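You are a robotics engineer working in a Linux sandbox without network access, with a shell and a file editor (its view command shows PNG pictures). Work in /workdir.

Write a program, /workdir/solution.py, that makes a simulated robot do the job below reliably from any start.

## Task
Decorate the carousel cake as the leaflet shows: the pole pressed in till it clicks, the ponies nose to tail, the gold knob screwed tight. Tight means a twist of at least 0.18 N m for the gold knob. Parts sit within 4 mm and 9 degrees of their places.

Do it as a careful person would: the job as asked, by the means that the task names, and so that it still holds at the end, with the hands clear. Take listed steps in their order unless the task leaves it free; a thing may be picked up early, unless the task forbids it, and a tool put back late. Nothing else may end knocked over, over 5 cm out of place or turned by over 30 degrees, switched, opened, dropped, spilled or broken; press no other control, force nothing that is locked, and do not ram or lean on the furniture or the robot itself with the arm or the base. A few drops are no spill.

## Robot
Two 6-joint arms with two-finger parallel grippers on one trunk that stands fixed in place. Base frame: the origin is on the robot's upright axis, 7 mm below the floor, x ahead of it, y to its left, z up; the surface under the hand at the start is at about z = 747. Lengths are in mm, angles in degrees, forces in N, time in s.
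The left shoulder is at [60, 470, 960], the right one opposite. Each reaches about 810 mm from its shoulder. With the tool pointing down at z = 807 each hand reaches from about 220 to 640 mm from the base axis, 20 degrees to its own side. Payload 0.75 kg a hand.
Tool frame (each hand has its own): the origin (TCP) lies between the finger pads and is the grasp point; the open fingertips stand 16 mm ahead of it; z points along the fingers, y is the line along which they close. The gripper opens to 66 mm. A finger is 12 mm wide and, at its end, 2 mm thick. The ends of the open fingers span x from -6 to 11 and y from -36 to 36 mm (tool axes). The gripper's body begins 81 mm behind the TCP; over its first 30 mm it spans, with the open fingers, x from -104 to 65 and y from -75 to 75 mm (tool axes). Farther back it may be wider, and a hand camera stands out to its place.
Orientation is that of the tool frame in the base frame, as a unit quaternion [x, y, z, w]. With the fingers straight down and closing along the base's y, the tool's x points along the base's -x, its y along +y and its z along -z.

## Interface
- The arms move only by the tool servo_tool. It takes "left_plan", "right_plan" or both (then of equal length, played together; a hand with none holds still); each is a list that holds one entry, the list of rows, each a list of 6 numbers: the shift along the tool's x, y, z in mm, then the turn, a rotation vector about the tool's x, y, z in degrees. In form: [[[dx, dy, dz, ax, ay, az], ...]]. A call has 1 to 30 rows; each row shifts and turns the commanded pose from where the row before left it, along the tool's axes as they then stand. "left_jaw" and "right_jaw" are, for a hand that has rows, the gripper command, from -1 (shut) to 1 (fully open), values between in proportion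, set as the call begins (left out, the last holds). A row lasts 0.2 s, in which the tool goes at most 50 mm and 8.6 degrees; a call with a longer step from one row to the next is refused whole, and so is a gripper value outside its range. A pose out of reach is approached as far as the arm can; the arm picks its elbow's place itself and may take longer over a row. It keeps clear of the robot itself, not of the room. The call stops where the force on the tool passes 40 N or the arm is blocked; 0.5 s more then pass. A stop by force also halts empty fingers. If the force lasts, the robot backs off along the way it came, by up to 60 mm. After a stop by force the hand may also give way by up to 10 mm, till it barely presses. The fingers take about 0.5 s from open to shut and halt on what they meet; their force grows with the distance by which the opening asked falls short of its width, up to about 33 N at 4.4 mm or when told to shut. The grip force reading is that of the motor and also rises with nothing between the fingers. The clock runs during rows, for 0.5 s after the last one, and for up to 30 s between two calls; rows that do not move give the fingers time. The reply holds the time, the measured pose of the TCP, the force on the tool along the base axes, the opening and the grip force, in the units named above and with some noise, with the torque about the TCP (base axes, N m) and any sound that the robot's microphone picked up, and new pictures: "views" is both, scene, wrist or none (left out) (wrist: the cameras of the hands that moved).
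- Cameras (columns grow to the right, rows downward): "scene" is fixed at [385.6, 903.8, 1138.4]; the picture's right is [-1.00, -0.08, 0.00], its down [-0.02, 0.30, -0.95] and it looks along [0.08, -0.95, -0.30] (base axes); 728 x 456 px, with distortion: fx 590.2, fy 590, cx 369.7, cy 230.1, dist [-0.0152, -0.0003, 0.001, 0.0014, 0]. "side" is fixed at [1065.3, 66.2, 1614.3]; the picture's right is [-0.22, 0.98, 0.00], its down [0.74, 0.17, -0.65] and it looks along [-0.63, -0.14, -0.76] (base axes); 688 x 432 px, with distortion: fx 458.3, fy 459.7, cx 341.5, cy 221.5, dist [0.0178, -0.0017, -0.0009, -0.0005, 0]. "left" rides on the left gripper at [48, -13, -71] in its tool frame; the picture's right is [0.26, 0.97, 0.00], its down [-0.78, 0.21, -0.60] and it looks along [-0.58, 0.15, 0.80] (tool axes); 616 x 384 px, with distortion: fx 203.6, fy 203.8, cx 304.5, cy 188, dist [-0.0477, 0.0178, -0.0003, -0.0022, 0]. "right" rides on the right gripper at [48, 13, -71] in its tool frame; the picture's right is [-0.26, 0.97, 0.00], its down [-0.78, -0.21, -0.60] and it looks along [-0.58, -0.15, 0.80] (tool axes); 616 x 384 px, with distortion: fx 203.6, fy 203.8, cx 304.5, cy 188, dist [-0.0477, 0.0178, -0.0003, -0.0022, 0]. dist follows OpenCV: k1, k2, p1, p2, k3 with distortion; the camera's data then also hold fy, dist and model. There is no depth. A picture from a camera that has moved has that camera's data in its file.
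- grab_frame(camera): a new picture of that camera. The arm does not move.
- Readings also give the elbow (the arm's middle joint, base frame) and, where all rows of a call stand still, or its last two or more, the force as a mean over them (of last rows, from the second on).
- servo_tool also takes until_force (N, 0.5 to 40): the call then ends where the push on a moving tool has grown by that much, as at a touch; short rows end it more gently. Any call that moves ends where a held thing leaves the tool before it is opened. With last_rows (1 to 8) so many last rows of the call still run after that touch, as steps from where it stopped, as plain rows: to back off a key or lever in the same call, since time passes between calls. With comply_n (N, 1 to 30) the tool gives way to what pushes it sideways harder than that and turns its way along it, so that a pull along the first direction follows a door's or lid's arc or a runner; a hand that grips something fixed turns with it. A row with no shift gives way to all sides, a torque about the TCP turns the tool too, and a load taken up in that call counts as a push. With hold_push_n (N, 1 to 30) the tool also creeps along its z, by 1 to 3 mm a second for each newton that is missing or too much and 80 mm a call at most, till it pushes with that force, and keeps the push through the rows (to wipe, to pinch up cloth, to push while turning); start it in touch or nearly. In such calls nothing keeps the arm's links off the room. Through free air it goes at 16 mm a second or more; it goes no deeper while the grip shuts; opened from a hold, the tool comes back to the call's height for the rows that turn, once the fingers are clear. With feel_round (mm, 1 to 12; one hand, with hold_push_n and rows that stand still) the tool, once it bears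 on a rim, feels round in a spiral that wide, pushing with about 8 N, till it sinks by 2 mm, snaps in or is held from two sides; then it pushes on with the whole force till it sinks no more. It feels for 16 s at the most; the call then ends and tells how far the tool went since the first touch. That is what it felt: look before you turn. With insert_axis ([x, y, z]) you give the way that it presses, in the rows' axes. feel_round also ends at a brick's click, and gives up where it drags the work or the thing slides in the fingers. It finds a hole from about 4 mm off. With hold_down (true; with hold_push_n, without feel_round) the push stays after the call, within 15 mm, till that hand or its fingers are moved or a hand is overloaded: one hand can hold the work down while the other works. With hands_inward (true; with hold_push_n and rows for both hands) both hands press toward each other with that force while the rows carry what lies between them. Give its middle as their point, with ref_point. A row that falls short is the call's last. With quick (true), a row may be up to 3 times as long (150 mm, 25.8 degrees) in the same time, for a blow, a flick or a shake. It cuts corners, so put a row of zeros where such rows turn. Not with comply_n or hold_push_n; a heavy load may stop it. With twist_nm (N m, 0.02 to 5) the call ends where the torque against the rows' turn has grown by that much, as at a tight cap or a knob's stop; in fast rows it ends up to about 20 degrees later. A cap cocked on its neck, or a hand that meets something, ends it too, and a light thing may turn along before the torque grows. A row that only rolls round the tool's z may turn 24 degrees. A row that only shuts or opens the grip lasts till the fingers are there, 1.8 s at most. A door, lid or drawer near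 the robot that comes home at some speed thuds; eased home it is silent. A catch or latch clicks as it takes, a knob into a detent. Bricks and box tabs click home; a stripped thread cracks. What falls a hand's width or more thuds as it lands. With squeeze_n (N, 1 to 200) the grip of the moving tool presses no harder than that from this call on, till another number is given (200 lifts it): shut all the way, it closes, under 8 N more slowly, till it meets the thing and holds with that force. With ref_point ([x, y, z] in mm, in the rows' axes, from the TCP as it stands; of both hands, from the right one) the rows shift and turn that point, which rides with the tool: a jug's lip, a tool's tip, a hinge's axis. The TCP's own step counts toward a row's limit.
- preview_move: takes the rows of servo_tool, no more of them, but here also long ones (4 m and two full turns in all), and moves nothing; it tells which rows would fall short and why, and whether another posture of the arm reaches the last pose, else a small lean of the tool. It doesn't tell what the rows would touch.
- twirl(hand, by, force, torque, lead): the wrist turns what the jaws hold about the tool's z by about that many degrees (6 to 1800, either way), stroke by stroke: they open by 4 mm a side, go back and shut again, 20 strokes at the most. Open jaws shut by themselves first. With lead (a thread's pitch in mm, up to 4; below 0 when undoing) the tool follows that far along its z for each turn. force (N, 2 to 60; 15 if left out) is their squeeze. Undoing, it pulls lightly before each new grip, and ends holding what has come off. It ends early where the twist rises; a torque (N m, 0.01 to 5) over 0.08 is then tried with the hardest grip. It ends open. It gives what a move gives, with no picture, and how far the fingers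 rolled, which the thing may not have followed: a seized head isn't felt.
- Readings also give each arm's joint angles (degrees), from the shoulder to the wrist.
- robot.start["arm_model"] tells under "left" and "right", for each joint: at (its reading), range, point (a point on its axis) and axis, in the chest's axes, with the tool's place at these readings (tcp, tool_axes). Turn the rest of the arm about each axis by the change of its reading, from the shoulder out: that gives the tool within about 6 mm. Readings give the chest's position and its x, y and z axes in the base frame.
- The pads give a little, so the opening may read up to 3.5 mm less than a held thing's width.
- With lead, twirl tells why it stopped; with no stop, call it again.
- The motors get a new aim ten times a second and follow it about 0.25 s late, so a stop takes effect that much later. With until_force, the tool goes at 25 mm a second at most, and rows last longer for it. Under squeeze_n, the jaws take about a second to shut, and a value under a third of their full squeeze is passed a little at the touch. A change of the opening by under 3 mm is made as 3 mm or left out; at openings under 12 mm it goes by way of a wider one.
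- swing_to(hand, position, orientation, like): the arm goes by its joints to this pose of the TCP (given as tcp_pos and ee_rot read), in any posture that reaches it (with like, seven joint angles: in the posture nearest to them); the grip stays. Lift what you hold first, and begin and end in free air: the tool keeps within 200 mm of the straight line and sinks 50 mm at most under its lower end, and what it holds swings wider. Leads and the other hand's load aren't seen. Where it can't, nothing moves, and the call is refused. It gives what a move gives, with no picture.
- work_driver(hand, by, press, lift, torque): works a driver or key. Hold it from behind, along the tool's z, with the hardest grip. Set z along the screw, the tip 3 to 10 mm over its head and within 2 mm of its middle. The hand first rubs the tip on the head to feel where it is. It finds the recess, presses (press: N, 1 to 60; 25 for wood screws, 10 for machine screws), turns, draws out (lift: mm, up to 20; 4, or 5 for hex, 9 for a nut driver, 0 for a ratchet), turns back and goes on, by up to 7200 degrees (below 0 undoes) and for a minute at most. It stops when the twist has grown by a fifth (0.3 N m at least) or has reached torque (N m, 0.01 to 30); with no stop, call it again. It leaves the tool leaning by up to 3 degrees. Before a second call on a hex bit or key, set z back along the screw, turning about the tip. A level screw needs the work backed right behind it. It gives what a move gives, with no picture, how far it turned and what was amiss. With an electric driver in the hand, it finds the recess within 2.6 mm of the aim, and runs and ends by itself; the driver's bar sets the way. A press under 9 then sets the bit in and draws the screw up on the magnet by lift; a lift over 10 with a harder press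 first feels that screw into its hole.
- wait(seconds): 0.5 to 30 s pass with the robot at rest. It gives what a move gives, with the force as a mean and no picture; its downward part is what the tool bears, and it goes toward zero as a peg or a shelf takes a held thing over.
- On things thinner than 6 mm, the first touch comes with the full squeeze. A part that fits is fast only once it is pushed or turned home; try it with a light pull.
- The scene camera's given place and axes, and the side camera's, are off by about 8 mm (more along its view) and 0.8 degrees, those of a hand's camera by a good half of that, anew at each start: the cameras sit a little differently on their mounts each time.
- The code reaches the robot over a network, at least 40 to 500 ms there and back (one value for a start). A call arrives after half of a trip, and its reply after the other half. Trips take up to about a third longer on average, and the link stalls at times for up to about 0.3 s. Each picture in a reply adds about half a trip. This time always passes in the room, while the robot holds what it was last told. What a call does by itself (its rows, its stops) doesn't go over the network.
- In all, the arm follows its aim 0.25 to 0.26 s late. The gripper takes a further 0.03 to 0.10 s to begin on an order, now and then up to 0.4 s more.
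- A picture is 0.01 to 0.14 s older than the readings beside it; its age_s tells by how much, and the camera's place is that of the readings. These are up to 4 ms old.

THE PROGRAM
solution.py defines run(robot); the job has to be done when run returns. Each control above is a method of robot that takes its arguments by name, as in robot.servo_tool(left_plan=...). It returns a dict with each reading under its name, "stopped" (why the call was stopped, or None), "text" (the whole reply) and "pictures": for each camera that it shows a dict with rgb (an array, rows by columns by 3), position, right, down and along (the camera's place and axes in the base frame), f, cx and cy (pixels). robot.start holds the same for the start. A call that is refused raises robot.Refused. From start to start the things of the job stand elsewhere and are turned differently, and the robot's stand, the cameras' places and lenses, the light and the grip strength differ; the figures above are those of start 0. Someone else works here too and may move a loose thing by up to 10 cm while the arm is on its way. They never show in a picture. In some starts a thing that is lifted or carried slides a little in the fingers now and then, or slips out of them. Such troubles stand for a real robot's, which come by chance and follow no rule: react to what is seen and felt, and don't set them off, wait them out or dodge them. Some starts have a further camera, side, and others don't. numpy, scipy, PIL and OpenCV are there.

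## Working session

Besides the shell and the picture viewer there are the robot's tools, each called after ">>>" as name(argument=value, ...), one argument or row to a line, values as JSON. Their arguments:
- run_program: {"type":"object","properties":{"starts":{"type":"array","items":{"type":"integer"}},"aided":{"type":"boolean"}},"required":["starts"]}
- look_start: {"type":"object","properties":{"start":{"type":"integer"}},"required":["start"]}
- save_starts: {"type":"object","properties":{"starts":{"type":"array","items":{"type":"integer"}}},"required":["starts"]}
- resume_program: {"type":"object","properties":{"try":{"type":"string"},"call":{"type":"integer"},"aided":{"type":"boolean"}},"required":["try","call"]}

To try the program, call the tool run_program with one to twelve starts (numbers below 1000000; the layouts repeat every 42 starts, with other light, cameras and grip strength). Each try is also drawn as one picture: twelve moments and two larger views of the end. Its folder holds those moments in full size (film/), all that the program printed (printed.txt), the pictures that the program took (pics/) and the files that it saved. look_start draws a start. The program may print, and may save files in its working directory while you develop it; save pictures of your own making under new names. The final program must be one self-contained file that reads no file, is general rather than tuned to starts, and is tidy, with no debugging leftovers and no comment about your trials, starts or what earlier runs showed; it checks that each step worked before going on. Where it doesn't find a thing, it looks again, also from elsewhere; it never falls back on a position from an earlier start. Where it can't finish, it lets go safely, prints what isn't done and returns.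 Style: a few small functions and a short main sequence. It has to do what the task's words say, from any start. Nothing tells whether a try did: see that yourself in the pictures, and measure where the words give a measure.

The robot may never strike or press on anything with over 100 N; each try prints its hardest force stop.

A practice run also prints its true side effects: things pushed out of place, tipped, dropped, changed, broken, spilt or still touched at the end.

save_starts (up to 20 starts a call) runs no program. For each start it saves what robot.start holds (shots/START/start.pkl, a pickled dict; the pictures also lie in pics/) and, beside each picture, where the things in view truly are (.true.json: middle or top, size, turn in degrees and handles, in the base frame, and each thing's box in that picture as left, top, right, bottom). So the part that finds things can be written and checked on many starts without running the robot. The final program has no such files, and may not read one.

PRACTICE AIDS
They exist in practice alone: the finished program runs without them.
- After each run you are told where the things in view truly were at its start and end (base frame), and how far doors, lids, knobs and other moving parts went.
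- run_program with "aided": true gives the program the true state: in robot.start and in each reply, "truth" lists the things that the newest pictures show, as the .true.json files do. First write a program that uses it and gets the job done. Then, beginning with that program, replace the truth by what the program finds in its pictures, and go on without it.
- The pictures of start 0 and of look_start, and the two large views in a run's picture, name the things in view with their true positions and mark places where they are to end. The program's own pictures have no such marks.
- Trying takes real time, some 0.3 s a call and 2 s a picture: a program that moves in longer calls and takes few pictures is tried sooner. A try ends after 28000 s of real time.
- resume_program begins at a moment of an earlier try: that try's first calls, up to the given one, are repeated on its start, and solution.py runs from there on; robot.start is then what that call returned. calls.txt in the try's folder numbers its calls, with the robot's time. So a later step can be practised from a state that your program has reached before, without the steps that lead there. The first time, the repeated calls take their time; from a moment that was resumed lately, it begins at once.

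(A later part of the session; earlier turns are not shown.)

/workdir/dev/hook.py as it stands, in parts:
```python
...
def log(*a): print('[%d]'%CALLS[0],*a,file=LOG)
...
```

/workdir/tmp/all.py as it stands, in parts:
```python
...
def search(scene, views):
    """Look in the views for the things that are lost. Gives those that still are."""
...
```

```bash
cd /workdir && cat src/i_handle.py src/d_arm.py
```

```text
# ---------------------------------------------------------------- handling

STILL = np.zeros(6)


def park(scene, arm):
    if abs(arm.joints - HOME).max() > 5:
        travel(scene, arm, HOME)


def check(scene, thing, views, stray=1.5):
    """See a thing, and correct its pose."""
    lies = tilt_of(thing.pose) > 20
    level = thing.base is scene.ground and not lies
    scene.move(thing, shift(z=thing.height - thing.place[2]) @ thing.pose)
    if level:
        scene.move(thing, upright(thing.place, yaw_of(thing.pose)))
    lean, spin = 1.2 * (not level), atan2(2 * stray, max(thing.kind.shape.size[:2])) * bool(thing.kind.period or lies)
    if not scene.locate(thing, views, [stray, stray, 0.7, lean, lean, max(spin, 4 * bool(thing.kind.spins))]):
        raise Trouble(f"the {thing.kind.name} is not where it should be")


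def reach_for(scene, arm, thing, grip):
    """Bring the open fingers round a thing, looking at it on the way."""
    park(scene, scene.other(arm))
    travel(scene, arm, arm.solve_nearest(thing.pose @ grip @ BACKED_OFF), thing.kind.width + SPARE + 2)
    check(scene, thing, [scene.look(arm)], 2)
    arm.settle(arm.tool_at(arm.solve_nearest(thing.pose @ grip @ shift(z=-20))), 2.5, PAD)
    arm.settle(thing.pose @ grip, 1, PAD)


def gripped(arm, thing):
    return -4 < arm.opening - thing.kind.width < 2


def grasp(arm, thing):
    arm.send([STILL], squeeze_n=thing.kind.squeeze, **arm.jaw(0))
    if not gripped(arm, thing):
        raise Trouble(f"the fingers missed the {thing.kind.name}")
    arm.held, arm.grip = thing, inv(arm.tool) @ thing.pose


def release(arm, thing):
    """Open the fingers and draw them back from the thing."""
    arm.held = None
    arm.follow([arm.joints] * 2, **arm.jaw(max(arm.opening, thing.kind.width + SPARE)))
    arm.glide(arm.tool @ BACKED_OFF, 8)


def swivel(arm, pose, angle, step=4, **options):
    """Turn the held thing from a pose about its own axis."""
    angles = np.linspace(0, angle, int(abs(angle) / step) + 2)[1:]
    arm.follow([arm.solve_nearest(tool) for tool in pose @ turn("z", angles) @ inv(arm.grip)], **options)


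def look_ahead(scene, arm, base, mouth, grip):
    """See from two sides where the base is, before a wide thing in the hand hides it."""
    views = []
    for angle in (-40 * arm.side, 0):
        travel(scene, arm, arm.solve_nearest(mouth @ upright(20 * UP, angle) @ grip, 595), 66)
        views.append(scene.look(arm))
    check(scene, base, views)


def aim(scene, arm, base):
    """See where the base is, and how the held thing lies in the fingers. False if that does not show."""
    thing, views = arm.held, [scene.look(arm)]
    if not gripped(arm, thing):
        raise Trouble(f"the {thing.kind.name} has left the fingers")
    pads = upright(apply(arm.tool, PAD), yaw_of(arm.tool @ turn("z", 90)))
    seen = scene.locate(thing, views, [1.5, 1, 0.7, 1.5, 1.5, 3 * bool(thing.kind.period)], pads)
    arm.grip = inv(arm.tool) @ thing.pose
    if base is not scene.ground and not thing.kind.wide:
        check(scene, base, views)
    return seen


def lower(arm, goal, pushes):
    """Lower the held thing to a pose, pushing a little harder at each try. Gives how far it stays above."""
    for push in pushes:
        arm.glide(goal @ inv(arm.grip), 3, push=push)
        gap = (inv(goal) @ arm.tool @ arm.grip)[2, 3]
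        if gap < 1:
            break
    return gap


def set_down(scene, arm, base, seat, back=False):
    """Carry the held thing over its seat on the base and lower it there. Back where it stood it may go unseen."""
    thing = arm.held
    depth = 0 if base is scene.ground else thing.kind.depth
    pushes, nearer = (0.5, 1.5, 2.5) + (4, 5.5) * (depth > 5), 0

    def above(height):
        pose = shift(*nearer * unit(arm.tool[:2, 0])) @ base.pose @ seat   # one camera judges distance poorly
        return shift(z=height) @ pose if base is scene.ground else pose @ shift(z=height)

    def hover(height, tolerance):
        goal = above(depth + height) @ inv(arm.grip)
        if norm((goal - arm.tool)[:2, 3]) > 30:
            raise Trouble(f"the place for the {thing.kind.name} has moved")
        arm.settle(goal, tolerance, arm.grip[:3, 3])

    lift, thing.base = 35 + thing.kind.depth * (thing.base is scene[POLE]), None
    arm.glide(shift(z=lift) @ arm.tool, 8)
    travel(scene, arm, arm.solve_nearest(above(depth + 20) @ inv(arm.grip)))
    for nearer in [0] if base.kind is DECK and not back else [0, 0, 2, -2]:   # a miss may set the deck spinning
        hover(12, 3)
        with suppress(*[Trouble] * back):
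            aim(scene, arm, base)
        hover(4, 0.9)
        if lower(arm, above(max(depth - 9, 0)), pushes) < 2.5:
            break
        arm.glide(shift(z=15) @ arm.tool, 1.5)
    else:
        raise Trouble(f"the {thing.kind.name} does not go into its place")
    scene.put(thing, base, seat)
    for height in np.arange(0, depth - 9, 20)[::-1]:
        lower(arm, above(height), pushes)


def straighten(scene, arm, base, seat):
    """Turn the held thing, which should stand at its seat on the base, till it faces as the seat does."""
    thing = arm.held
    for _ in range(3):
        seen = aim(scene, arm, base) or thing.kind not in PONIES
        if not (seen and thing.is_at(base.pose @ seat)) and not thing.kind.wide:
            thing.base = None
            raise Trouble(f"the {thing.kind.name} stands beside its place")
        angle = yaw_of(inv(thing.pose) @ base.pose @ seat)
        if abs(angle) > 1:
            swivel(arm, arm.tool @ arm.grip, angle)
        if abs(angle) < 10:
            break
    scene.put(thing, base, seat)


def is_missing(scene, thing, views):
    """Correct a thing's pose from views from high up. True if it is loose and no longer there."""
    if thing.kind in MERINGUES and thing.done:
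        return not thing.base.lost and presence(scene, thing, thing.place[None], views)[0] < 0.35
    try:
        check(scene, thing, views)
    except Trouble:
        return thing.base is scene.ground or not scene.on(thing) and not thing.done
    if thing.kind is DECK and scene.on(thing):
        follow_deck(scene, views)
    return False


def look_round(scene):
    """Look over the table till everything that is not built in is seen again, where it was or elsewhere."""
    for aside in (0, 50, -50):
        views = []
        for arm in scene.arms:
            park(scene, scene.other(arm))
            for joints in lookouts(arm, aside, 70 * (scene[POLE].base is scene[CAKE])):
                travel(scene, arm, joints, 66)
                views.append(scene.look(arm))
        for thing in scene.things[1:]:
            if not thing.lost and is_missing(scene, thing, views):
                thing.lost, thing.done = True, False
        lost = search(scene, views)
        if not lost:
            return
    raise Trouble(f"the {lost[0].kind.name} is nowhere to be seen")


@contextmanager
def looking_again(scene):
    """After any trouble within, say what it was and look over the table."""
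    try:
        yield
    except Trouble as trouble:
        print(f"Looking again: {trouble}.")
        look_round(scene)


def move(scene, arm, thing, grip, base, pose, fasten):
    """Take a thing and set it at a pose on the base. If that fails, put it back and draw the hand clear."""
    origin, seat = (thing.base, inv(thing.base.pose) @ thing.pose), inv(base.pose) @ pose
    stays = thing.is_at(pose)
    park(scene, scene.other(arm))
    if thing.kind.wide and base is not scene.ground and not stays:
        look_ahead(scene, arm, base, pose @ shift(z=thing.kind.depth), grip)
    try:
        reach_for(scene, arm, thing, grip)
        grasp(arm, thing)
        if not stays:
            set_down(scene, arm, base, seat)
        if stays or thing.kind.period == 360:
            straighten(scene, arm, base, seat)
        if fasten:
            fasten(arm)
    except Trouble:
        if thing.base is None and gripped(arm, thing):
            set_down(scene, arm, *origin, back=True)
        raise
    finally:
        if thing.base is None:
            scene.put(thing, base, seat)
            thing.lost = True   # it has dropped, perhaps into its place
        release(arm, thing)
    views = [scene.look(arm)]
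    if base.kind in (CAKE, DECK):
        with suppress(Trouble):
            check(scene, base, views)
    check(scene, thing, views)


def bring(scene, thing, base, seat, relays=(), fasten=None):
    """Move a thing, in as many moves as it takes, till it is seen at its seat on the base."""
    for attempt in range(10):
        arm, grip, holder, pose = next_move(scene, thing, base, base.pose @ seat, relays)
        with looking_again(scene):
            move(scene, arm, thing, grip, holder, pose, holder is base and fasten)
        slack = 2.5 + attempt if thing.kind in PONIES else 5 + attempt
        thing.done = thing.is_at(base.pose @ seat) and abs(thing.turn_to(base.pose @ seat)) < slack
        if thing.done:
            return
    raise Trouble(f"the {thing.kind.name} is not in its place")


# ---------------------------------------------------------------- one arm

HOME = np.array([0.0, -25, 115, 0, 75, 0])
JOINT_STIFFNESS = np.array([150, 265, 227, 15, 37, 12])
# How far off the camera's mount (6), the shoulder's mount (6), the joints' zeros (6) and their sag (4) may be.
FAULT_SPREAD = np.array([6, 6, 10, 0.6, 0.6, 0.6, 1.5, 1.5, 1.5, 0.3, 0.3, 0.01, 1, 1, 1, 3, 3, 3, 0.5, 0.5, 0.5, 0.5])


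class Trouble(Exception):
    """A step did not work."""


def joint_error(faults, joints):
    _, lift, bend, roll, pitch, _ = np.moveaxis(joints, -1, 0)
    forearm = sin(lift + bend)
    loads = [sin(lift + 11) + 0.6 * forearm - 1.2, forearm - 1, forearm * sin(roll) * sin(pitch),
             forearm * cos(roll) * cos(pitch) + cos(lift + bend) * sin(pitch)]
    error = np.zeros_like(joints) + faults[12:18]
    error[..., 1:5] += faults[18:] * np.stack(loads, -1)
    return error


def joint_play(joints):
    """How far friction makes each joint trail its command."""
    return np.array([0.25, 0.18 + 0.3 * (sin(joints[1] + 11) + sin(joints[1] + joints[2])), 0.27, 0.05, 0.05, 0.05])


def leverage(joints):
    """How far the tool goes along each axis for a degree of each joint."""
    places = link_poses(joints + np.eye(7, 6) * 0.01)[1][:, :3, 3]
    return (places[:6] - places[6]).T / 0.01


def stretch(start, end, length, angle):
    """Even steps of the joints, in none of which the tool goes or turns farther than that."""
    poses = link_poses(np.linspace(start, end, 9))[1]
    rows = np.array([to_row(inv(a) @ b) for a, b in zip(poses, poses[1:])])
    steps = 8 * max(norm(rows[:, :3], axis=1).max() / length, norm(rows[:, 3:], axis=1).max() / angle)
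    return list(np.linspace(start, end, int(steps) + 2)[1:])


class Arm:
    """Moves one arm in true joint angles, allowing for the faults of its readings and the play in its joints."""

    def __init__(self, robot, name, side):
        self.robot, self.name, self.side = robot, name, side
        self.shoulder, self.tips, self.faults = shift(60, 470 * side, 960), np.eye(4), 0 * FAULT_SPREAD
        self.held, self.grip = None, None   # the thing in the hand, and its pose in the tool's frame
        self.snags = []                     # the tool's poses at which it has been stopped
        self.note(robot.start)
        self.command, self.heard = self.reading, ""
        self.mount = inv(self.shoulder @ link_poses(self.reading)[1]) @ camera_pose(robot.start["pictures"][name])

    def note(self, reply):
        joints = np.delete(reply[f"{self.name}_joint angles"], 2) * [-self.side, 1, 1, -self.side, 1, -self.side]
        rounding = reply[f"{self.name}_tcp_pos"] - (self.shoulder @ link_poses(joints)[1])[:3, 3]
        self.reading = joints + np.linalg.pinv(leverage(joints)) @ rounding
        self.opening, self.reply = reply[f"{self.name}_grip_width"], reply

    def camera_at(self, reading, faults):
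        flange = link_poses(reading + joint_error(faults, reading))[1]
        return self.shoulder @ from_row(faults[6:]) @ flange @ self.mount @ from_row(faults)

    @property
    def stand(self):
        return self.shoulder @ from_row(self.faults[6:])

    @property
    def joints(self):
        return self.reading + joint_error(self.faults, self.reading)

    @property
    def tool(self):
        return self.tool_at(self.joints)

    def tool_at(self, joints):
        return self.stand @ link_poses(joints)[1] @ self.tips

    def solve(self, tools):
        return solve_joints(inv(self.stand) @ tools @ inv(self.tips))

    def solve_nearest(self, tool, reach=603):
        return solve_joints(within_reach(inv(self.stand) @ tool @ inv(self.tips), reach))

    def bodies(self, joints, opening, camera=True):
        return [(hand_shape(round(opening), self.side * camera), self.tool_at(joints)),
                (FOREARM_SHAPE, self.stand @ link_poses(joints)[0])]

    def send(self, rows, **options):
        for first in range(0, len(rows), 30):
            plan = [np.round(rows[first:first + 30], 4).tolist()]
            self.note(self.robot.servo_tool(**{f"{self.name}_plan": plan}, **options))
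            self.heard += self.reply.get("heard", "")
            stop = self.reply["stopped"] or "fell short" * ("out of reach" in self.reply["text"])
            if "torque" in stop:
                self.command = self.reading
                return
            if stop:
                self.give_up(stop)

    def give_up(self, reason):
        self.command = self.reading
        self.snags.append(self.tool)
        raise Trouble(f"the {self.name} arm {reason}")

    def follow(self, path, push=0.0, **options):
        """Go through these joint angles, the command leading each joint by its play and by a downward push (N).

        Without a push the tool is taken to be in free air, and what it misses its aim by is made up for later.
        """
        path = np.vstack([self.reading, path - joint_error(self.faults, np.array(path))])
        give = -push * np.degrees(np.degrees(leverage(path[-1])[2] / 1000) / JOINT_STIFFNESS)
        commands = [self.command]
        for joints, step in zip(path[1:], np.diff(path, axis=0)):
            commands += stretch(commands[-1], joints + give + joint_play(joints) * np.clip(step / 0.1, -1, 1), 48, 8.3)
        poses = link_poses(commands)[1]
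        self.send([to_row(inv(a) @ b) for a, b in zip(poses, poses[1:])], **options)
        if not self.reply["stopped"]:
            self.command = commands[-1] - (0 if push else 0.5) * np.clip(path[-1] - self.reading, -1, 1)

    def sweep(self, waypoints, **options):
        """Go by the joints from waypoint to waypoint, slowing down at each."""
        path = [self.joints]
        for joints in waypoints:
            path += stretch(path[-1], joints, 38, 7)
            path.insert(-1, 0.25 * path[-2] + 0.75 * joints)
        self.follow(path[1:], **options)

    def glide(self, goal, step=15.0, **options):
        """Take the tool straight to a pose."""
        row = to_row(inv(self.tool) @ goal)
        shares = np.linspace(0, 1, int(max(norm(row[:3]), 2.5 * norm(row[3:])) / step) + 2)[1:]
        self.follow([self.solve_nearest(between(self.tool, goal, share)) for share in shares], **options)

    def settle(self, goal, tolerance, point=(0, 0, 0)):
        """Correct the tool's pose in free air till that point of it is where the goal would have it."""
        for attempt in range(7):
            error = norm((apply(goal, point) - apply(self.tool, point)) * [1, 1, 0.5])
            if error < tolerance:
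                break
            if error > 15 and attempt > 2:
                self.give_up("is held back")
            self.glide(goal)

    def jaw(self, opening):
        return {f"{self.name}_jaw": float(np.clip(opening / 33 - 1, -1, 1))}

    def snap(self):
        picture = self.robot.grab_frame(camera=self.name)["pictures"][self.name]
        self.reading = solve_joints(within_reach(inv(self.shoulder) @ camera_pose(picture) @ inv(self.mount), 605.5))
        return View(picture, self.camera_at(self.reading, self.faults), self.bodies(self.joints, self.opening, False))
```

```bash
cd /workdir && cat src/b_shapes2.py src/g_plan.py src/h_route.py
```

```text
@lru_cache(maxsize=None)
def hand_shape(opening, camera_side=0):
    """The fingers, the gripper and the wrist in the tool's frame; with a side, the hand camera too."""
    solids = []
    for side in (-1, 1):
        loops = [rectangle(x0, x1, side * (opening / 2 + inner), side * (opening / 2 + outer), z)
                 for x0, x1, inner, outer, z in ((-3, 7.5, 0, 2.5, 16), (-8.5, 13, 0, 8, 0), (-28, 31, 4, 25, -45),
                                                 (-24, 24, 5, 26, -81))]
        solids += lofted("hand", loops)
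    solids += [box("hand", -36, 32, -75, 75, -104, -81), box("hand", -45, 28, -38, 38, -235, -104),
               box("hand", -120, -70, -25, 25, -140, -88), box("hand", -70, -45, -22, 22, -140, -112)]
    if camera_side:
        solids.append(box("hand", 32, 68, -25 * camera_side, -camera_side, -88, -70))
    return Shape(solids, spacing=12)


def lofted(colour, loops):
    return [(colour, low, high) for low, high in zip(loops, loops[1:])]


def cake_shape():
    solids = [drum("board", 141.5, 0, BOARD, sides=48), drum("grey", 13, 40, 90)]
    section = [(r, 0, z) for r, z in ((22, BOARD), (94, BOARD), (104, 30), (104, 50), (96, 68), (79, 81), (58, 83),
                                      (38, 74), (22, 52))]
    solids += lofted("cake", [apply(turn("z", angle), section) for angle in range(0, 361, 20)])
    for ring in RINGS:
        solids += [drum("ring", 17.7, BOARD, 16.5, at=ring, sides=12),
                   drum("board", 13.1, 16.5, 16.55, at=ring, sides=12)]
    shape = Shape(solids)
    radii = norm(shape.points[:, :2], axis=1)
    shape.sharp = (radii > 105) | (radii < 20) & (shape.points[:, 2] > 65)   # the sponge has no exact outline
    return shape


def deck_shape():
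    return Shape([drum("sky", 74, 0, 4, sides=48), drum("sky", 12, 4, 16), drum("hole", 5.5, 16, 16.05)]
                 + [drum("gold", 7.1, 4, 17, at=socket, sides=16) for socket in SOCKETS])


def canopy_shape():
    solids = [drum("white", 78, 0, 7.5, sides=32), drum("white", 78, 7.5, 21.7, 12, sides=32),
              drum("white", 12, 21.7, 36), drum("hole", 5.5, 36, 36.05)]
    section = [[12.05, 0, 21.75], [78.05, 0, 7.55], [78.05, 0, 0], [12.05, 0, 0]]
    for stripe in range(0, 360, 45):
        solids += lofted("red", [apply(turn("z", stripe + angle), section) for angle in (0, 11.25, 22.5)])
    return Shape(solids)


def pony_shape():
    return Shape([
        drum("gold", 2.45, 0, 80, sides=12),
        plate("sugar", 11, (-16, 42.5), (-12.4, 46.4), (8.5, 46.2), (12, 42.5), (12.6, 35), (9.4, 33), (-12, 32.8),
              (-14.8, 35)),
        plate("sugar", 8.3, (-15.2, 35.8), (-9.6, 31.7), (-15.7, 24.1), (-18.6, 25.1)),
        plate("sugar", 8.3, (8.1, 32.1), (13.3, 35.1), (17.2, 26.8), (15, 25.2)),
        plate("sugar", 8.1, (4, 45.3), (12.8, 40), (16, 55), (12, 59.8)),
        plate("sugar", 8.1, (12.8, 61.3), (21.7, 51.3), (20.2, 48), (12.8, 52.8)),
        plate("red", 11.9, (-6.7, 47), (4.4, 47), (3.3, 39), (-5.5, 39)),
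        plate("brown", 5, (-15.7, 45.4), (-21.2, 42), (-20.8, 33.7), (-14.9, 34.5)),
        plate("brown", 5, (2.7, 47), (8.5, 58.5), (11.5, 58.5), (6, 47))])


def holder_shape(x, y, height, holes, radius):
    return Shape([box("wood", -x, x, -y, y, 0, height)]
                 + [drum("hole", radius, height, height + 0.05, at=hole, sides=12) for hole in holes], spacing=3)


def meringue_shape(colour):
    return Shape(lofted(colour, [circle(r, z, 16) for r, z in ((11, 0), (12, 7), (11.1, 15), (6.2, 22), (0.8, 29))]))


@dataclass(eq=False)
class Kind:
    """A sort of thing, and how it is handled. Its frame has the origin at the middle of its foot."""
    name: str
    shape: Shape
    period: float = 0       # the least turn after which it looks the same; 0 if it is round
    grips: tuple = ()       # the heights down to which the fingertips may reach to grip it, the best first
    width: float = 0        # its width there
    depth: float = 0        # how far it goes into or onto its place
    squeeze: float = 200
    spins: tuple = ()       # turns to try when it is looked for, since it spins easily

    @property
    def stands(self):
        """Whether it can stand on the bare table."""
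        return self.width > 20

    @property
    def wide(self):
        """Whether it hides what is under it from the hand that holds it."""
        return self.shape.size[0] > 100


FINGERTIPS = Shape([("finger", rectangle(-3, 7.5, side * 33, side * 35.5, 16),
                     rectangle(-5.7, 10.2, side * 33, side * 38.2, 8)) for side in (-1, 1)], spacing=0.7)
FOREARM_SHAPE = Shape([box("hand", -30, 30, -35, 35, -30, FOREARM + 25)], spacing=15)
BOARD = 12.0
RINGS = circle(122.4, BOARD, 8, phase=22.5)
SOCKETS = circle(54, 4, 6)
PONY_SEATS = [upright(socket, 60 * number + 90) for number, socket in enumerate(SOCKETS)]
RACK_HOLES = [(x, y, 4) for x in (-28, 28) for y in (78, 0, -78)]
BLOCK_HOLES = circle(28, 4, 2)

PLINTH = Kind("robot's plinth", Shape([box("hand", 110, 190, -600, 600, z, z + 9) for z in (790, 808, 826)], spacing=10))
CAKE = Kind("cake", cake_shape(), 45, (81,), 26)
LEAFLET = Kind("leaflet", Shape([plate("white", 422, (0, 0), (154, 267), (157, 265), (4, 0))], spacing=6), 360)
RACK = Kind("rack", holder_shape(48, 108.5, 19, RACK_HOLES, 3), 180)
BLOCK = Kind("block", holder_shape(55, 26, 31, BLOCK_HOLES, 3), 180)
PINK_MERINGUE = Kind("pink meringue", meringue_shape("pink"), 0, (5.5,), 24, 3, 5)
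YELLOW_MERINGUE = Kind("yellow meringue", meringue_shape("yellow"), 0, (5.5,), 24, 3, 5)
POLE = Kind("pole", Shape([drum("white", 5, 0, 170), drum("white", 12, 22, 34)]), 0, (37,), 10, 22)
DECK = Kind("deck", deck_shape(), 60, (6.5,), 24, 136, spins=(-15, 15, 30))
BARREL = Kind("barrel", Shape([drum("white", 15, 0, 72), drum("hole", 5.5, -0.05, 72.05)]
                              + [drum("gold", 15.1, z - 1.3, z + 1.3) for z in (6.5, 36, 65.5)]), 0, (50, 36), 30, 120)
PINK_PONY = Kind("pink pony", pony_shape(), 360, (64,), 5, 13)
WHITE_PONY = Kind("white pony", pony_shape(), 360, (64,), 5, 13)
CANOPY = Kind("canopy", canopy_shape(), 45, (24,), 24, 48, spins=(-15, 15))
KNOB = Kind("knob", Shape([drum("gold", 13.8, 0, 13.5), drum("gold", 8, 13.5, 27.5)]), 0, (3,), 27, 6)
FLAG = Kind("flag", Shape([drum("white", 2.5, 0, 54, sides=12), plate("blue", 2, (2, 34), (27, 44), (2, 54))]),
            360, (36,), 5, 14, spins=(-25, 25, -50, 50))

KIT = ([CAKE, LEAFLET, DECK, CANOPY, RACK, BLOCK, BARREL, KNOB, POLE, FLAG]
       + [PINK_PONY, WHITE_PONY] * 3 + [PINK_MERINGUE, YELLOW_MERINGUE] * 4)
PONIES, MERINGUES = (PINK_PONY, WHITE_PONY), (PINK_MERINGUE, YELLOW_MERINGUE)
HOLES = {POLE: {BLOCK: BLOCK_HOLES + 5 * UP}, FLAG: {BLOCK: BLOCK_HOLES},
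         **dict.fromkeys(PONIES, {RACK: RACK_HOLES, DECK: SOCKETS})}


# ---------------------------------------------------------------- planning

PAD, BACKED_OFF = np.array([2.25, 0.0, 11.0]), shift(z=-40)
SPARE, HOPELESS, TURN_STEP = 10, 25, 7.5
AZIMUTHS, LEANS = np.arange(0, 360, TURN_STEP), np.arange(-21, 71, 7)


def crowding(bodies, points, table, margin):
    """A cost that is 0 while the bodies keep that margin from the points and the table, and great if they touch."""
    gaps = np.concatenate([np.r_[shape.gaps(apply(inv(pose), points), margin),
                                 min((shape.points @ pose[2, :3]).min() + pose[2, 3] - table, margin)]
                           for shape, pose in bodies])
    return ((1 - gaps / margin) ** 2).sum() + 10 * np.maximum(1 - gaps, 0).sum()


def strain(joints):
    """A cost for joint angles near or past their limits."""
    margin = joint_margin(joints)
    return np.where(margin < 0, np.inf, (np.maximum(20 - margin, 0) / 12) ** 2 + (joints[..., 3] / 150) ** 2)


@lru_cache(maxsize=None)
def grips_on(kind):
    """The tool's poses in the frame of a gripped thing, by height, lean and azimuth."""
    return np.array([[shift(z=height + 5 * cos(lean) + 5 * abs(sin(lean))) @ pointing(AZIMUTHS, lean) @ shift(*-PAD)
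                      for lean in LEANS] for height in kind.grips])


def unseen(arm, tools, point, bodies):
    """For each pose of the tool, whether the point is out of its camera's picture or behind one of the bodies."""
    cameras = tools @ arm.mount
    x, y, z = np.moveaxis(inv(cameras)[..., :3, :] @ [*point, 1], -1, 0)
    hidden, sights = (abs(x) > 1.3 * z) | (abs(y) > 0.78 * z), cameras[..., :3, 3].reshape(-1, 3) - point
    for shape, pose in bodies:
        reach = shape.cast(apply(inv(pose), point), unit(sights) @ pose[:3, :3])[0]
        hidden |= (reach < norm(sights, axis=1)).reshape(z.shape)
    return hidden


@lru_cache(maxsize=None)
def own_costs(kind, arm):
    """How awkward each grip is on a thing by itself.

    A thin thing should not hide its foot and its hole from the camera, nor be turned by the fingers as they shut.
    """
    grips, cloud = grips_on(kind), kind.shape.cloud
    costs, sides = np.zeros(grips.shape[:3]), cloud[norm(cloud[:, :2], axis=1) > kind.width]
    for index in np.ndindex(costs.shape):
        costs[index] = crowding([(hand_shape(kind.width + SPARE, arm.side), grips[index])], cloud, -np.inf, 12)
        if not kind.stands:
            eye = (grips[index] @ arm.mount)[:3, 3]
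            costs[index] += 2 * (kind.shape.cast(eye, unit(np.outer([3, -12], UP) - eye))[0] < norm(eye) - 18).sum()
            costs[index] += 2 * (crowding([(hand_shape(kind.width), grips[index])], sides, -np.inf, 1) > 7)
    if kind is FLAG:   # its pennant has to lie straight between the fingers
        costs += 30 * abs(sin(AZIMUTHS))
    return costs - costs.min() + ((LEANS[:, None] - 15) / 60) ** 2 + 0.2 * np.arange(len(grips))[:, None, None]


def place_costs(scene, arm, thing, pose, rise):
    """How awkward each grip is for the arm, with the thing at that pose and risen above it."""
    tools, points = pose @ grips_on(thing.kind), scene.cloud(thing)
    points = points[norm(points - pose[:3, 3], axis=1) < 400]
    stages = arm.solve(tools), arm.solve(tools @ BACKED_OFF)
    costs = np.maximum(strain(stages[0]), strain(arm.solve(shift(z=rise) @ tools)))
    for snag in arm.snags:
        costs += 6 * np.exp(-(((tools - snag) / [0.8, 0.8, 0.8, 60]) ** 2).sum((-1, -2)))
    for index in zip(*np.nonzero(costs + own_costs(thing.kind, arm) < HOPELESS)):
        costs[index] += np.nanmax([crowding(arm.bodies(joints[index], thing.kind.width + SPARE), points, scene.table, 12)
                                   for joints in stages])
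    return costs


def entry_costs(scene, arm, thing, pose):
    """A cost for each grip with which the hand would not see the hole or the pin for a thing at that pose."""
    kind, mouth = thing.kind, pose @ shift(z=thing.kind.depth + 2)
    hidden = unseen(arm, mouth @ shift(z=10) @ grips_on(kind), mouth[:3, 3], scene.bodies(thing))
    return hidden * 6 * (kind.depth > 5 and not kind.wide)


def obstacles(scene, arm):
    other = scene.other(arm)
    return np.concatenate([scene.cloud(arm.held)] + [apply(pose, shape.cloud)
                                                     for shape, pose in other.bodies(other.joints, other.opening)])


def travel(scene, arm, goal, opening=None):
    """Go to these joint angles by the route that keeps the hand and its load best clear of everything."""
    points, width = obstacles(scene, arm), opening or arm.opening

    def raised(joints, height):
        tool = arm.tool_at(joints)
        joints = arm.solve_nearest(shift(z=max(scene.table + height - tool[2, 3], 0)) @ tool, 600)
        return np.clip(joints, JOINT_LOW - 3, JOINT_HIGH + 3)

    def cost(route):
        total = 0
        for start, end in zip([arm.joints] + route, route):
            for joints in stretch(start, end, 20, 8):
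                load = [(arm.held.kind.shape, arm.tool_at(joints) @ arm.grip)] if arm.held else []
                total += 0.02 + crowding(arm.bodies(joints, width) + load, points, scene.table, 30)
        return total

    routes = [[raised(arm.joints, height), *detour, raised(goal, height), goal]
              for height in (130, 190, 250, 310, 370, 430) for detour in ([], [raised(HOME, height)])]
    arm.sweep(min([[goal]] + routes, key=cost), **(arm.jaw(opening) if opening else {}))


def free_spots(scene, thing):
    """Poses on the table, clear of everything else, at which a thing can change hands."""
    room = KDTree(scene.cloud(thing)[:, :2]).query(scene.spots[:, :2])[0] - thing.kind.shape.size[0] / 2
    spots, room = scene.spots[room > 12], room[room > 12]
    spans = np.array([norm((spots - arm.stand[:3, 3])[:, :2], axis=1) for arm in scene.arms])
    best = {(np.max(spans + [[bias], [-bias]], axis=0) - 2 * np.minimum(room, 60)).argmin() for bias in (-70, 0, 70)}
    return [upright(spots[index]) for index in best]


def by_yaw(costs):
    """From costs by arm, station, height, lean and azimuth: those by arm, station, yaw of the thing and grip."""
    rolled = [np.roll(costs, -yaw, -1).reshape(2, len(costs[0]), -1) for yaw in range(len(AZIMUTHS))]
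    return np.stack(rolled, 2).astype(np.float32)


def move_costs(costs, entries, own, station, yaw):
    """From a station and yaw of the thing: the cost of one move, by arm, end station, end yaw and grip.

    A move within a station turns the thing where it stands, so the grip must suit every yaw on the way.
    """
    ends, half = costs + entries + 1, len(AZIMUTHS) // 2
    ahead, behind = np.split(np.roll(costs[:, station], -yaw, 1), [half], axis=1)
    arcs = [np.maximum.accumulate(ahead, 1), np.maximum.accumulate(behind[:, ::-1], 1)[:, ::-1]]
    ends[:, station] = np.roll(np.concatenate(arcs, 1) + abs(wrap(AZIMUTHS))[:, None] / 200, yaw, 1)
    return ends + (own + costs[:, station, yaw] + 1.5)[:, None, None]


def best_moves(scene, thing, stations, goal):
    """The least cost of moving a thing from the first station (base, pose) to the goal, and the first move."""
    kind = thing.kind
    own = np.array([own_costs(kind, arm).ravel() for arm in scene.arms], np.float32)
    costs = by_yaw([[place_costs(scene, arm, thing, pose, kind.depth + 6 if number == goal else 25)
                     for number, (_, pose) in enumerate(stations)] for arm in scene.arms])
    entries = by_yaw([[entry_costs(scene, arm, thing, pose) for _, pose in stations] for arm in scene.arms])
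    steps = np.array([[move_costs(costs, entries, own, station, yaw).min((0, 3)) for yaw in range(len(AZIMUTHS))]
                      for station in range(len(stations))])
    remaining = np.full(steps.shape[:2], np.inf)
    remaining[goal, AZIMUTHS % (kind.period or TURN_STEP) == 0] = 0
    for _ in range(3):
        remaining = np.minimum(remaining, (steps + remaining).min((2, 3)))
    yaw = round(yaw_of(inv(stations[0][1]) @ thing.pose) / TURN_STEP)
    total = move_costs(costs, entries, own, 0, yaw) + remaining[..., None]
    arm, station, yaw, grip = np.unravel_index(total.argmin(), total.shape)
    base, pose = stations[station]
    return total.min(), (scene.arms[arm], grips_on(kind).reshape(-1, 4, 4)[grip], base, pose @ turn("z", AZIMUTHS[yaw]))


def next_move(scene, thing, base, goal, relays):
    """Arm, grip, base and pose for the next move of a thing on its way to the goal."""
    stations = [(thing.base, thing.pose)] * (not thing.is_at(goal)) + [(base, goal)]
    cost, move = best_moves(scene, thing, stations, len(stations) - 1)
    if cost > 7:
        spots = [(scene.ground, spot) for spot in free_spots(scene, thing) if thing.kind.stands]
        spots += [(base, base.pose @ seat) for seat in relays]
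        cost, move = best_moves(scene, thing, stations + spots, len(stations) - 1)
    if cost > 2 * HOPELESS:
        raise Trouble(f"no hand can bring the {thing.kind.name} to its place")
    return move
```

```bash
cd /workdir && ls runs | tail -22; for r in runs/05[1-6]*; do echo $r; cat $r/printed.txt | cut -c1-260 | head -24; done
```

```text
049_start85
049_start86
049_start87
049_start88
049_start89
050_start103
050_start104
050_start105
050_start106
050_start107
050_start108
050_start110
050_start111
050_start112
050_start84
050_start86
051_start108
052_start108
053_start108
054_start108
055_start108
056_start108
runs/051_start108
[('carous', [416.0, 1.0, 783.0], -94.0, 0), ('pink m', [302.0, -39.0, 764.0], -145.0, 0), ('pink m', [448.0, -291.0, 752.0], 168.0, 0), ('pink m', [407.0, -260.0, 752.0], 105.0, 0)]
runs/052_start108
[('carous', [353.0, 0.0, 783.0], -93.0, 2), ('pink m', [255.0, -73.0, 761.0], -146.0, 113), ('pink m', [448.0, -291.0, 752.0], 168.0, 0), ('pink m', [407.0, -260.0, 752.0], 105.0, 0)]
runs/053_start108
[('carous', [354.0, 0.0, 783.0], -93.0, 1), ('pink m', [246.0, -39.0, 767.0], -146.0, 14)] {'left_tcp_pos': [346.9, 16.1, 840.4], 'left_ee_rot': [0.65, 0.691, -0.219, 0.227], 'right_tcp_pos': [336.2, -469.5, 1060.8], 'right_ee_rot': [0.053, 0.991, 0.016, 0.125
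runs/054_start108
274.4 364.5 (372, -1, 783, 1, 735) (260, -41, 764, 3, 749)
275.3 362.8 (372, -1, 783, 2, 734) (261, -42, 763, 0, 749)
276.1 359.8 (369, -1, 783, 2, 733) (259, -42, 763, 1, 748)
277.0 357.1 (367, -1, 783, 2, 733) (257, -41, 763, 0, 748)
277.9 353.7 (363, 0, 783, 2, 734) (253, -41, 764, 0, 749)
278.8 350.0 (360, 0, 783, 2, 733) (252, -41, 768, 8, 752)
279.6 346.0 (356, 0, 783, 2, 733) (252, -43, 762, 91, 747)
280.5 344.4 (355, 0, 784, 2, 732) (252, -44, 761, 90, 747)
281.4 343.3 (354, 0, 784, 2, 732) (251, -44, 761, 90, 747)
282.3 342.5 (353, 0, 784, 2, 732) (251, -43, 761, 91, 747)
runs/055_start108
62 497:1/1 487:2/2 471:2/127/124 440:2/120/119 415:3/120/119 397:2/120/119 378:2/120/119 376:1/120/119
62 374:1/120/120 402:1/120/120 424:1/120/120 443:1/120/120 463:1/120/120 483:1/120/120 503:1/120/120 504:1/120/120
77 503:0/120/120 485:0/120/120 461:0/120/120 439:0/120/120 417:0/120/120 400:0/120/120 379:0/120/120 378:0/120/120
77 372:0/120/120 395:0/120/120 418:0/120/120 441:0/120/119 462:0/120/119 482:0/120 502:0/120 503:0/120
62 498:1/120 486:2/113 463:4 438:1 419:2 390:2 375:2 360:2 342:1 341:1
62 335:0 357:0 380:0 403:0 425:1 447:0 467:0 488:0 507:0 508:1
77 507:0 489:0 466:0 443:0 422:0 402:0 382:0 362:0 343:0 343:0
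77 338:0 358:0 382:0 404:0 424:0 443:0 463:0 482:0 502:0 502:0
runs/056_start108
81 0:315:-4 0:315:-2 0:315:-2 0:315:-4 0:311:-3 0:309:0 0:311:-2 0:311:-1 0:309:9 the cake did not slide
81 the cake is not where it should be
81 the cake is not where it should be
81 the cake is not where it should be
81 the cake is not where it should be
81 the cake is not where it should be
78 the cake is not where it should be
78 the cake is not where it should be
78 the cake is not where it should be
78 the cake is not where it should be
```

```bash
cd /workdir && ./lg '050_start108' 126 160 | head -60
```

```text
[129] locate cake 1 seen 0.8 d [0.5 0.4 -0.7] dtilt 0.0 at [502.9 18.9 736.6] tilt 0.0 yaw -4.2
[131] settle 2.5 calls 2 err [1.9 -0.1 -2.8]
[133] settle 1 calls 2 err [0.2 -0.3 -1.]
[134] glide {} err [10.8 6.0 1.1] F [12.7, -8.0, -4.8] open 38.6
[135] glide {} err [12.7 8.5 2.9] F [16.0, -9.2, -3.1] open 38.6
[136] glide {} err [9.4 6.9 3.2] F [9.7, -2.6, -2.7] open 38.6
[137] glide {} err [6.0 2.3 3.8] F [13.3, -5.3, -0.6] open 38.4
[138] glide {} err [4.9 -0.3 4.4] F [12.1, -5.6, -0.9] open 38.4
[139] glide {} err [2.1 -0.9 4.5] F [12.0, -5.1, 1.3] open 38.0
[140] glide {} err [1.7 -1.5 4.3] F [11.0, -4.1, -0.6] open 38.0
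[141] glide {} err [1.8 -0.4 4.1] F [10.7, -6.1, 2.0] open 38.0
[142] glide {} err [-5.7 -2.3 0.7] F [-1.5, 5.8, 7.6] open 37.8
[143] REPLY servo_tool {'heard': 'thud'} None
[144] glide {} err [-15.4 -4.8 -8.3] F [5.8, -7.3, -3.5] open 38.0
[145] glide {} err [-9.4 -1.0 -5.5] F [3.1, -1.9, -3.9] open 38.0
[146] locate cake 1 seen 0.7 d [-1.2 -8.8 -0.2] dtilt 0.0 at [346.7 5.1 736.4] tilt 0.0 yaw -3.7
[146] CAKE at [346.7 5.1 736.4]
[146] PLAN pink meringue 2 cost 18.9 left lean 49 h 13 from [302. -210. 738.] to cake [463. 45. 748.] turn -41
[146] PLAN pink meringue 7 cost 12.2 right lean 7 h 11 from [302. -210. 738.] to robot's plinth [278. -196. 737.] turn -120
[149] locate pink meringue 1 seen 0.8 d [-0.8 -1.0 0.2] dtilt 0.0 at [301.3 -211.1 738.0] tilt 0.0 yaw -0.0
[152] settle 2.5 calls 3 err [1.4 -0.0 -0.0]
[154] settle 1 calls 2 err [0.2 -0.1 0.2]
[155] grasp opening 23.1
[156] glide {} err [-1.2 -2.7 -2.8] F [-1.6, -1.2, -5.9] open 23.1
[159] settle 3 calls 1 err [1.2 0.4 0.7]
[160] locate pink meringue 1 seen 0.4 d [0.3 0.1 0.0] dtilt 0.5 at [279.3 -195.4 750.0] tilt 0.9 yaw -119.7
```

```bash
cd /workdir && grep CAKE runs/055_start108/log.txt | cut -c1-420 | head -14; grep -c . runs/055_start108/log.txt; grep glide runs/055_start108/log.txt | cut -c1-110 | head -12
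```

```text
[142] CAKE {'name': 'carousel ring cake', 'centre': [497.0, 19.0, 784.0], 'size': [284.0, 284.0, 90.0], 'yaw': -94.0, 'tilt': 1, 'foot_top_z': [736.0, 831.0]} [{'name': 'pink meringue', 'centre': [382.0, -20.0, 764.0], 'size': [24.0, 24.0, 29.0], 'yaw': -145.0, 'tilt': 1, 'foot_top_z': [750.0, 779.0]}, {'name': 'yellow meringue', 'centre': [441.0, -89.0, 764.0], 'size': [24.0, 24.0, 29.0], 'yaw': 170.0, 'tilt': 0, 'f
[144] CAKE {'name': 'carousel ring cake', 'centre': [487.0, 22.0, 784.0], 'size': [284.0, 284.0, 90.0], 'yaw': -94.0, 'tilt': 2, 'foot_top_z': [734.0, 834.0]} [{'name': 'pink meringue', 'centre': [374.0, -18.0, 764.0], 'size': [24.0, 24.0, 29.0], 'yaw': -139.0, 'tilt': 0, 'foot_top_z': [750.0, 779.0]}, {'name': 'yellow meringue', 'centre': [433.0, -87.0, 764.0], 'size': [24.0, 24.0, 29.0], 'yaw': 170.0, 'tilt': 2, 'f
[146] CAKE {'name': 'carousel ring cake', 'centre': [471.0, 21.0, 784.0], 'size': [284.0, 284.0, 90.0], 'yaw': -94.0, 'tilt': 2, 'foot_top_z': [732.0, 835.0]} [{'name': 'pink meringue', 'centre': [371.0, 48.0, 760.0], 'size': [24.0, 24.0, 29.0], 'yaw': -133.0, 'tilt': 127, 'foot_top_z': [739.0, 780.0]}, {'name': 'yellow meringue', 'centre': [449.0, -84.0, 760.0], 'size': [24.0, 24.0, 29.0], 'yaw': 37.0, 'tilt': 124, 
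[148] CAKE {'name': 'carousel ring cake', 'centre': [440.0, 16.0, 784.0], 'size': [284.0, 284.0, 90.0], 'yaw': -91.0, 'tilt': 2, 'foot_top_z': [733.0, 835.0]} [{'name': 'pink meringue', 'centre': [332.0, 19.0, 760.0], 'size': [24.0, 24.0, 29.0], 'yaw': 150.0, 'tilt': 120, 'foot_top_z': [739.0, 781.0]}, {'name': 'yellow meringue', 'centre': [425.0, -91.0, 759.0], 'size': [24.0, 24.0, 29.0], 'yaw': 44.0, 'tilt': 119, '
[150] CAKE {'name': 'carousel ring cake', 'centre': [415.0, 13.0, 784.0], 'size': [284.0, 284.0, 90.0], 'yaw': -91.0, 'tilt': 3, 'foot_top_z': [732.0, 837.0]} [{'name': 'pink meringue', 'centre': [310.0, 9.0, 760.0], 'size': [24.0, 24.0, 29.0], 'yaw': 137.0, 'tilt': 120, 'foot_top_z': [740.0, 780.0]}, {'name': 'yellow meringue', 'centre': [400.0, -95.0, 759.0], 'size': [24.0, 24.0, 29.0], 'yaw': 44.0, 'tilt': 119, 'f
[152] CAKE {'name': 'carousel ring cake', 'centre': [397.0, 13.0, 784.0], 'size': [284.0, 284.0, 90.0], 'yaw': -89.0, 'tilt': 2, 'foot_top_z': [734.0, 835.0]} [{'name': 'pink meringue', 'centre': [292.0, 4.0, 760.0], 'size': [24.0, 24.0, 29.0], 'yaw': 138.0, 'tilt': 120, 'foot_top_z': [741.0, 779.0]}, {'name': 'yellow meringue', 'centre': [386.0, -96.0, 759.0], 'size': [24.0, 24.0, 29.0], 'yaw': 46.0, 'tilt': 119, 'f
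[154] CAKE {'name': 'carousel ring cake', 'centre': [378.0, 11.0, 784.0], 'size': [284.0, 284.0, 90.0], 'yaw': -88.0, 'tilt': 2, 'foot_top_z': [734.0, 834.0]} [{'name': 'pink meringue', 'centre': [274.0, 0.0, 760.0], 'size': [24.0, 24.0, 29.0], 'yaw': 140.0, 'tilt': 120, 'foot_top_z': [742.0, 778.0]}, {'name': 'yellow meringue', 'centre': [371.0, -99.0, 760.0], 'size': [24.0, 24.0, 29.0], 'yaw': 47.0, 'tilt': 119, 'f
[156] CAKE {'name': 'carousel ring cake', 'centre': [376.0, 12.0, 783.0], 'size': [284.0, 284.0, 90.0], 'yaw': -88.0, 'tilt': 1, 'foot_top_z': [736.0, 830.0]} [{'name': 'pink meringue', 'centre': [272.0, 0.0, 760.0], 'size': [24.0, 24.0, 29.0], 'yaw': 139.0, 'tilt': 120, 'foot_top_z': [742.0, 778.0]}, {'name': 'yellow meringue', 'centre': [369.0, -99.0, 760.0], 'size': [24.0, 24.0, 29.0], 'yaw': 47.0, 'tilt': 119, 'f
[160] CAKE at [368.67  17.61 735.96]
[173] CAKE {'name': 'carousel ring cake', 'centre': [374.0, 15.0, 783.0], 'size': [284.0, 284.0, 90.0], 'yaw': -88.0, 'tilt': 1, 'foot_top_z': [735.0, 830.0]} [{'name': 'pink meringue', 'centre': [266.0, 5.0, 760.0], 'size': [24.0, 24.0, 29.0], 'yaw': 144.0, 'tilt': 120, 'foot_top_z': [742.0, 778.0]}, {'name': 'yellow meringue', 'centre': [365.0, -96.0, 760.0], 'size': [24.0, 24.0, 29.0], 'yaw': 35.0, 'tilt': 120, 'f
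[175] CAKE {'name': 'carousel ring cake', 'centre': [402.0, 15.0, 783.0], 'size': [284.0, 284.0, 90.0], 'yaw': -88.0, 'tilt': 1, 'foot_top_z': [735.0, 831.0]} [{'name': 'pink meringue', 'centre': [292.0, 6.0, 760.0], 'size': [24.0, 24.0, 29.0], 'yaw': 145.0, 'tilt': 120, 'foot_top_z': [739.0, 781.0]}, {'name': 'yellow meringue', 'centre': [393.0, -96.0, 760.0], 'size': [24.0, 24.0, 29.0], 'yaw': 43.0, 'tilt': 120, 'f
[177] CAKE {'name': 'carousel ring cake', 'centre': [424.0, 14.0, 783.0], 'size': [284.0, 284.0, 90.0], 'yaw': -87.0, 'tilt': 1, 'foot_top_z': [735.0, 830.0]} [{'name': 'pink meringue', 'centre': [312.0, 5.0, 760.0], 'size': [24.0, 24.0, 29.0], 'yaw': 147.0, 'tilt': 120, 'foot_top_z': [738.0, 782.0]}, {'name': 'yellow meringue', 'centre': [417.0, -96.0, 760.0], 'size': [24.0, 24.0, 29.0], 'yaw': 46.0, 'tilt': 120, 'f
[179] CAKE {'name': 'carousel ring cake', 'centre': [443.0, 13.0, 783.0], 'size': [284.0, 284.0, 90.0], 'yaw': -87.0, 'tilt': 1, 'foot_top_z': [735.0, 831.0]} [{'name': 'pink meringue', 'centre': [330.0, 5.0, 760.0], 'size': [24.0, 24.0, 29.0], 'yaw': 149.0, 'tilt': 120, 'foot_top_z': [738.0, 782.0]}, {'name': 'yellow meringue', 'centre': [436.0, -97.0, 760.0], 'size': [24.0, 24.0, 29.0], 'yaw': 50.0, 'tilt': 120, 'f
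[181] CAKE {'name': 'carousel ring cake', 'centre': [463.0, 12.0, 783.0], 'size': [284.0, 284.0, 90.0], 'yaw': -86.0, 'tilt': 1, 'foot_top_z': [735.0, 831.0]} [{'name': 'pink meringue', 'centre': [349.0, 4.0, 760.0], 'size': [24.0, 24.0, 29.0], 'yaw': 154.0, 'tilt': 120, 'foot_top_z': [738.0, 782.0]}, {'name': 'yellow meringue', 'centre': [457.0, -99.0, 760.0], 'size': [24.0, 24.0, 29.0], 'yaw': 53.0, 'tilt': 120, 'f
209
[141]   glide {} err [9.84 4.96 3.75] F [15.1, -10.5, -0.2] open 37.6
[143]   glide {} err [12.42  7.85  5.96] F [12.7, -5.8, 0.7] open 37.4
[145]   glide {} err [14.21  7.26  8.32] F [12.2, -2.4, 4.6] open 37.2
[147]   glide {} err [4.39 1.72 3.16] F [11.7, -5.3, 2.1] open 37.4
[149]   glide {} err [-1.39 -0.01 -0.37] F [9.6, -5.1, 1.5] open 37.4
[151]   glide {} err [0.39 0.58 0.2 ] F [11.8, -6.3, 1.7] open 37.4
[153]   glide {} err [0.77 0.03 0.47] F [11.8, -6.3, 0.8] open 37.4
[155]   glide {} err [-3.83 -1.97  0.34] F [-3.9, 9.0, 13.0] open 37.0
[158]   glide {} err [-12.69  -0.45 -14.43] F [8.6, -8.9, -5.9] open 38.2
[159]   glide {} err [-8.38 -0.83 -8.89] F [-0.9, 0.5, -5.4] open 38.0
[172]   glide {} err [-13.06  -3.67   0.07] F [-12.3, 8.8, 7.5] open 37.2
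[174]   glide {} err [-5.07 -2.81 -0.42] F [-12.5, 7.4, 6.3] open 37.4
```

```bash
cd /workdir && python - <<'E'
import re
for r in ('055','056'):
    out=[]
    for l in open(f'runs/{r}_start108/log.txt'):
        if 'CAKE at' in l or 'TROUBLE' in l:
            if out: print(' '.join(out))
            out=[]
        m=re.search(r"CAKE \{.*?foot_top_z': \[(\d+)",l)
        if m: out.append(f'{738-int(m[1])}({z},{fx},{fz})')
        m=re.search(r"glide.*err \[(.*?)\] F \[(.*?)\]",l)
        if m: z=round(float(m[1].split()[2]));fx,_,fz=[round(float(x)) for x in m[2].split(',')]
E
# z errors during slides over all logged runs
python - <<'E'
import re,glob
rows=[]
for f in sorted(glob.glob('/workdir/runs/0[45]*/log.txt')):
    if f.split('/')[3][:3]>'050': continue
    L=open(f).read().split('\n')
    for i,l in enumerate(L):
        if 'CAKE at' in l:
            j=i-1;zs=[];fz=[]
            while j>0 and 'settle' not in L[j]:
                m=re.search(r"glide.*err \[(.*?)\] F \[(.*?)\]",L[j])
                if m: zs.append(float(m[1].split()[2]));fz.append([float(x) for x in m[2].split(',')])
                j-=1
            zs=zs[3:][::-1];fz=fz[3:][::-1]
            if zs: rows.append((f.split('/')[3],'pull' if fz[0][0]>0 else 'push',len(zs),zs[0],zs[-1],fz[0][2],fz[-1][2],max(abs(x[0]) for x in fz)))
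for r in rows:
    if abs(r[4])>1.2: print(*r)
print(len(rows))
E
```

```text
2(4,15,0) 4(6,13,1) 6(8,12,5) 5(3,12,2) 6(0,10,2) 4(0,12,2) 4(0,12,1) 2(0,-4,13)
3(0,-12,8) 3(0,-12,6) 3(0,-8,7) 3(-1,-14,8) 3(0,-16,7) 2(0,-18,7) 3(0,-19,7) 5(1,13,1)
0(2,18,-5) 0(3,15,-3) 0(3,15,-2) 0(2,14,-4) 0(2,14,-4) 0(1,13,-4) 0(0,12,-2) 0(-1,-5,2)
0(-2,-13,2) 0(-1,-13,2) 0(-1,-14,3) 0(-1,-15,0) 0(0,-16,1) 0(0,-13,3) 0(0,-14,2) 0(0,15,-4)
4(4,16,0) 9(6,16,1) 14(7,13,5) 5(3,14,3) 6(3,13,3) 7(1,11,4) 8(1,11,3) 8(1,12,2) 5(3,11,5) 3(0,-5,15)
1(1,-11,7) 1(1,-12,7) 1(0,-12,6) 2(1,-13,6) 2(0,-14,8) 1(0,-15,7) 1(0,-17,7) 1(0,-16,7) 2(0,-19,6) 4(0,15,0)
0(-2,18,-4) 0(0,17,-4) 0(2,15,-3) 0(1,14,-4) 0(1,13,-4) 0(1,12,-4) 0(1,13,-4) 0(1,11,-4) 0(1,11,-3) 0(-1,-4,2)
0(-2,-12,3) 0(-1,-11,2) 0(-1,-13,2) 0(0,-14,1) 0(-1,-14,2) 0(-1,-16,1) 0(-1,-17,1) 0(0,-17,2) 0(1,-19,1) 0(0,15,-4)
0(2,18,-4) 0(2,16,-2) 0(1,14,-2) 0(1,14,-4) 0(2,13,-3) 1(3,9,0) 2(2,8,-2) 2(2,7,-1) 2(0,-6,9)
042_start2 pull 3 -0.84 2.48 -4.6 -2.1 13.3
042_start2 push 2 -2.36 -2.67 2.6 1.4 13.8
042_start24 pull 8 1.22 3.97 -4.1 -0.2 17.1
042_start26 pull 6 2.52 1.21 -4.2 -2.5 16.4
042_start26 push 5 -3.01 -1.68 1.8 0.1 16.1
042_start29 pull 8 -0.45 2.91 -4.5 -0.8 17.0
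045_start45 pull 6 -0.37 2.24 -3.9 -2.4 16.0
045_start46 pull 4 1.81 2.78 -4.0 -2.5 13.2
045_start46 push 3 -1.81 -1.95 3.2 1.0 12.7
045_start47 pull 6 0.56 1.44 -4.0 -3.2 14.6
045_start48 pull 8 -2.87 2.92 -2.5 2.9 14.2
047_start12609 pull 5 0.03 1.89 -4.2 -3.2 13.6
047_start16810 pull 6 1.27 1.32 -5.0 -2.5 15.5
047_start21011 pull 4 -0.32 2.47 -3.4 -3.1 15.4
047_start29413 pull 2 1.15 3.06 -3.7 -3.8 13.1
047_start4207 pull 7 1.03 1.69 -5.3 -3.2 16.9
048_start59 pull 8 1.24 3.91 -5.2 2.8 13.6
048_start60 pull 5 0.08 1.35 -4.0 -2.3 14.1
048_start60 push 4 -1.83 -1.5 2.1 1.5 13.6
049_start56 pull 6 0.45 1.47 -4.4 -2.2 14.0
049_start59 pull 8 -0.13 2.07 -4.5 2.1 13.7
049_start59 pull 8 -1.5 -1.31 -2.8 3.8 14.7
049_start84 pull 6 1.64 4.02 -4.9 -0.3 16.0
049_start86 pull 3 2.03 2.59 -5.0 -2.7 13.8
049_start86 push 2 -3.0 -2.71 2.7 1.8 12.9
049_start88 pull 4 1.57 2.22 -4.1 -3.4 13.4
049_start88 push 3 -2.42 -1.73 2.6 2.0 12.4
050_start103 pull 5 -0.57 1.61 -4.4 -1.9 12.6
050_start107 pull 2 1.22 1.93 -5.1 -2.4 2.9
050_start107 pull 8 -0.73 1.51 -5.3 2.7 13.9
050_start108 pull 8 1.17 4.19 -4.8 2.0 16.0
050_start110 pull 3 2.37 2.28 -3.7 -1.6 14.0
050_start110 push 3 -3.35 -1.69 1.1 0.5 11.2
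050_start112 pull 9 1.25 1.24 -4.7 -3.7 18.6
050_start86 pull 3 0.24 1.79 -4.2 -2.6 13.1
050_start86 push 3 -2.95 -2.26 3.4 0.5 11.2
93
```

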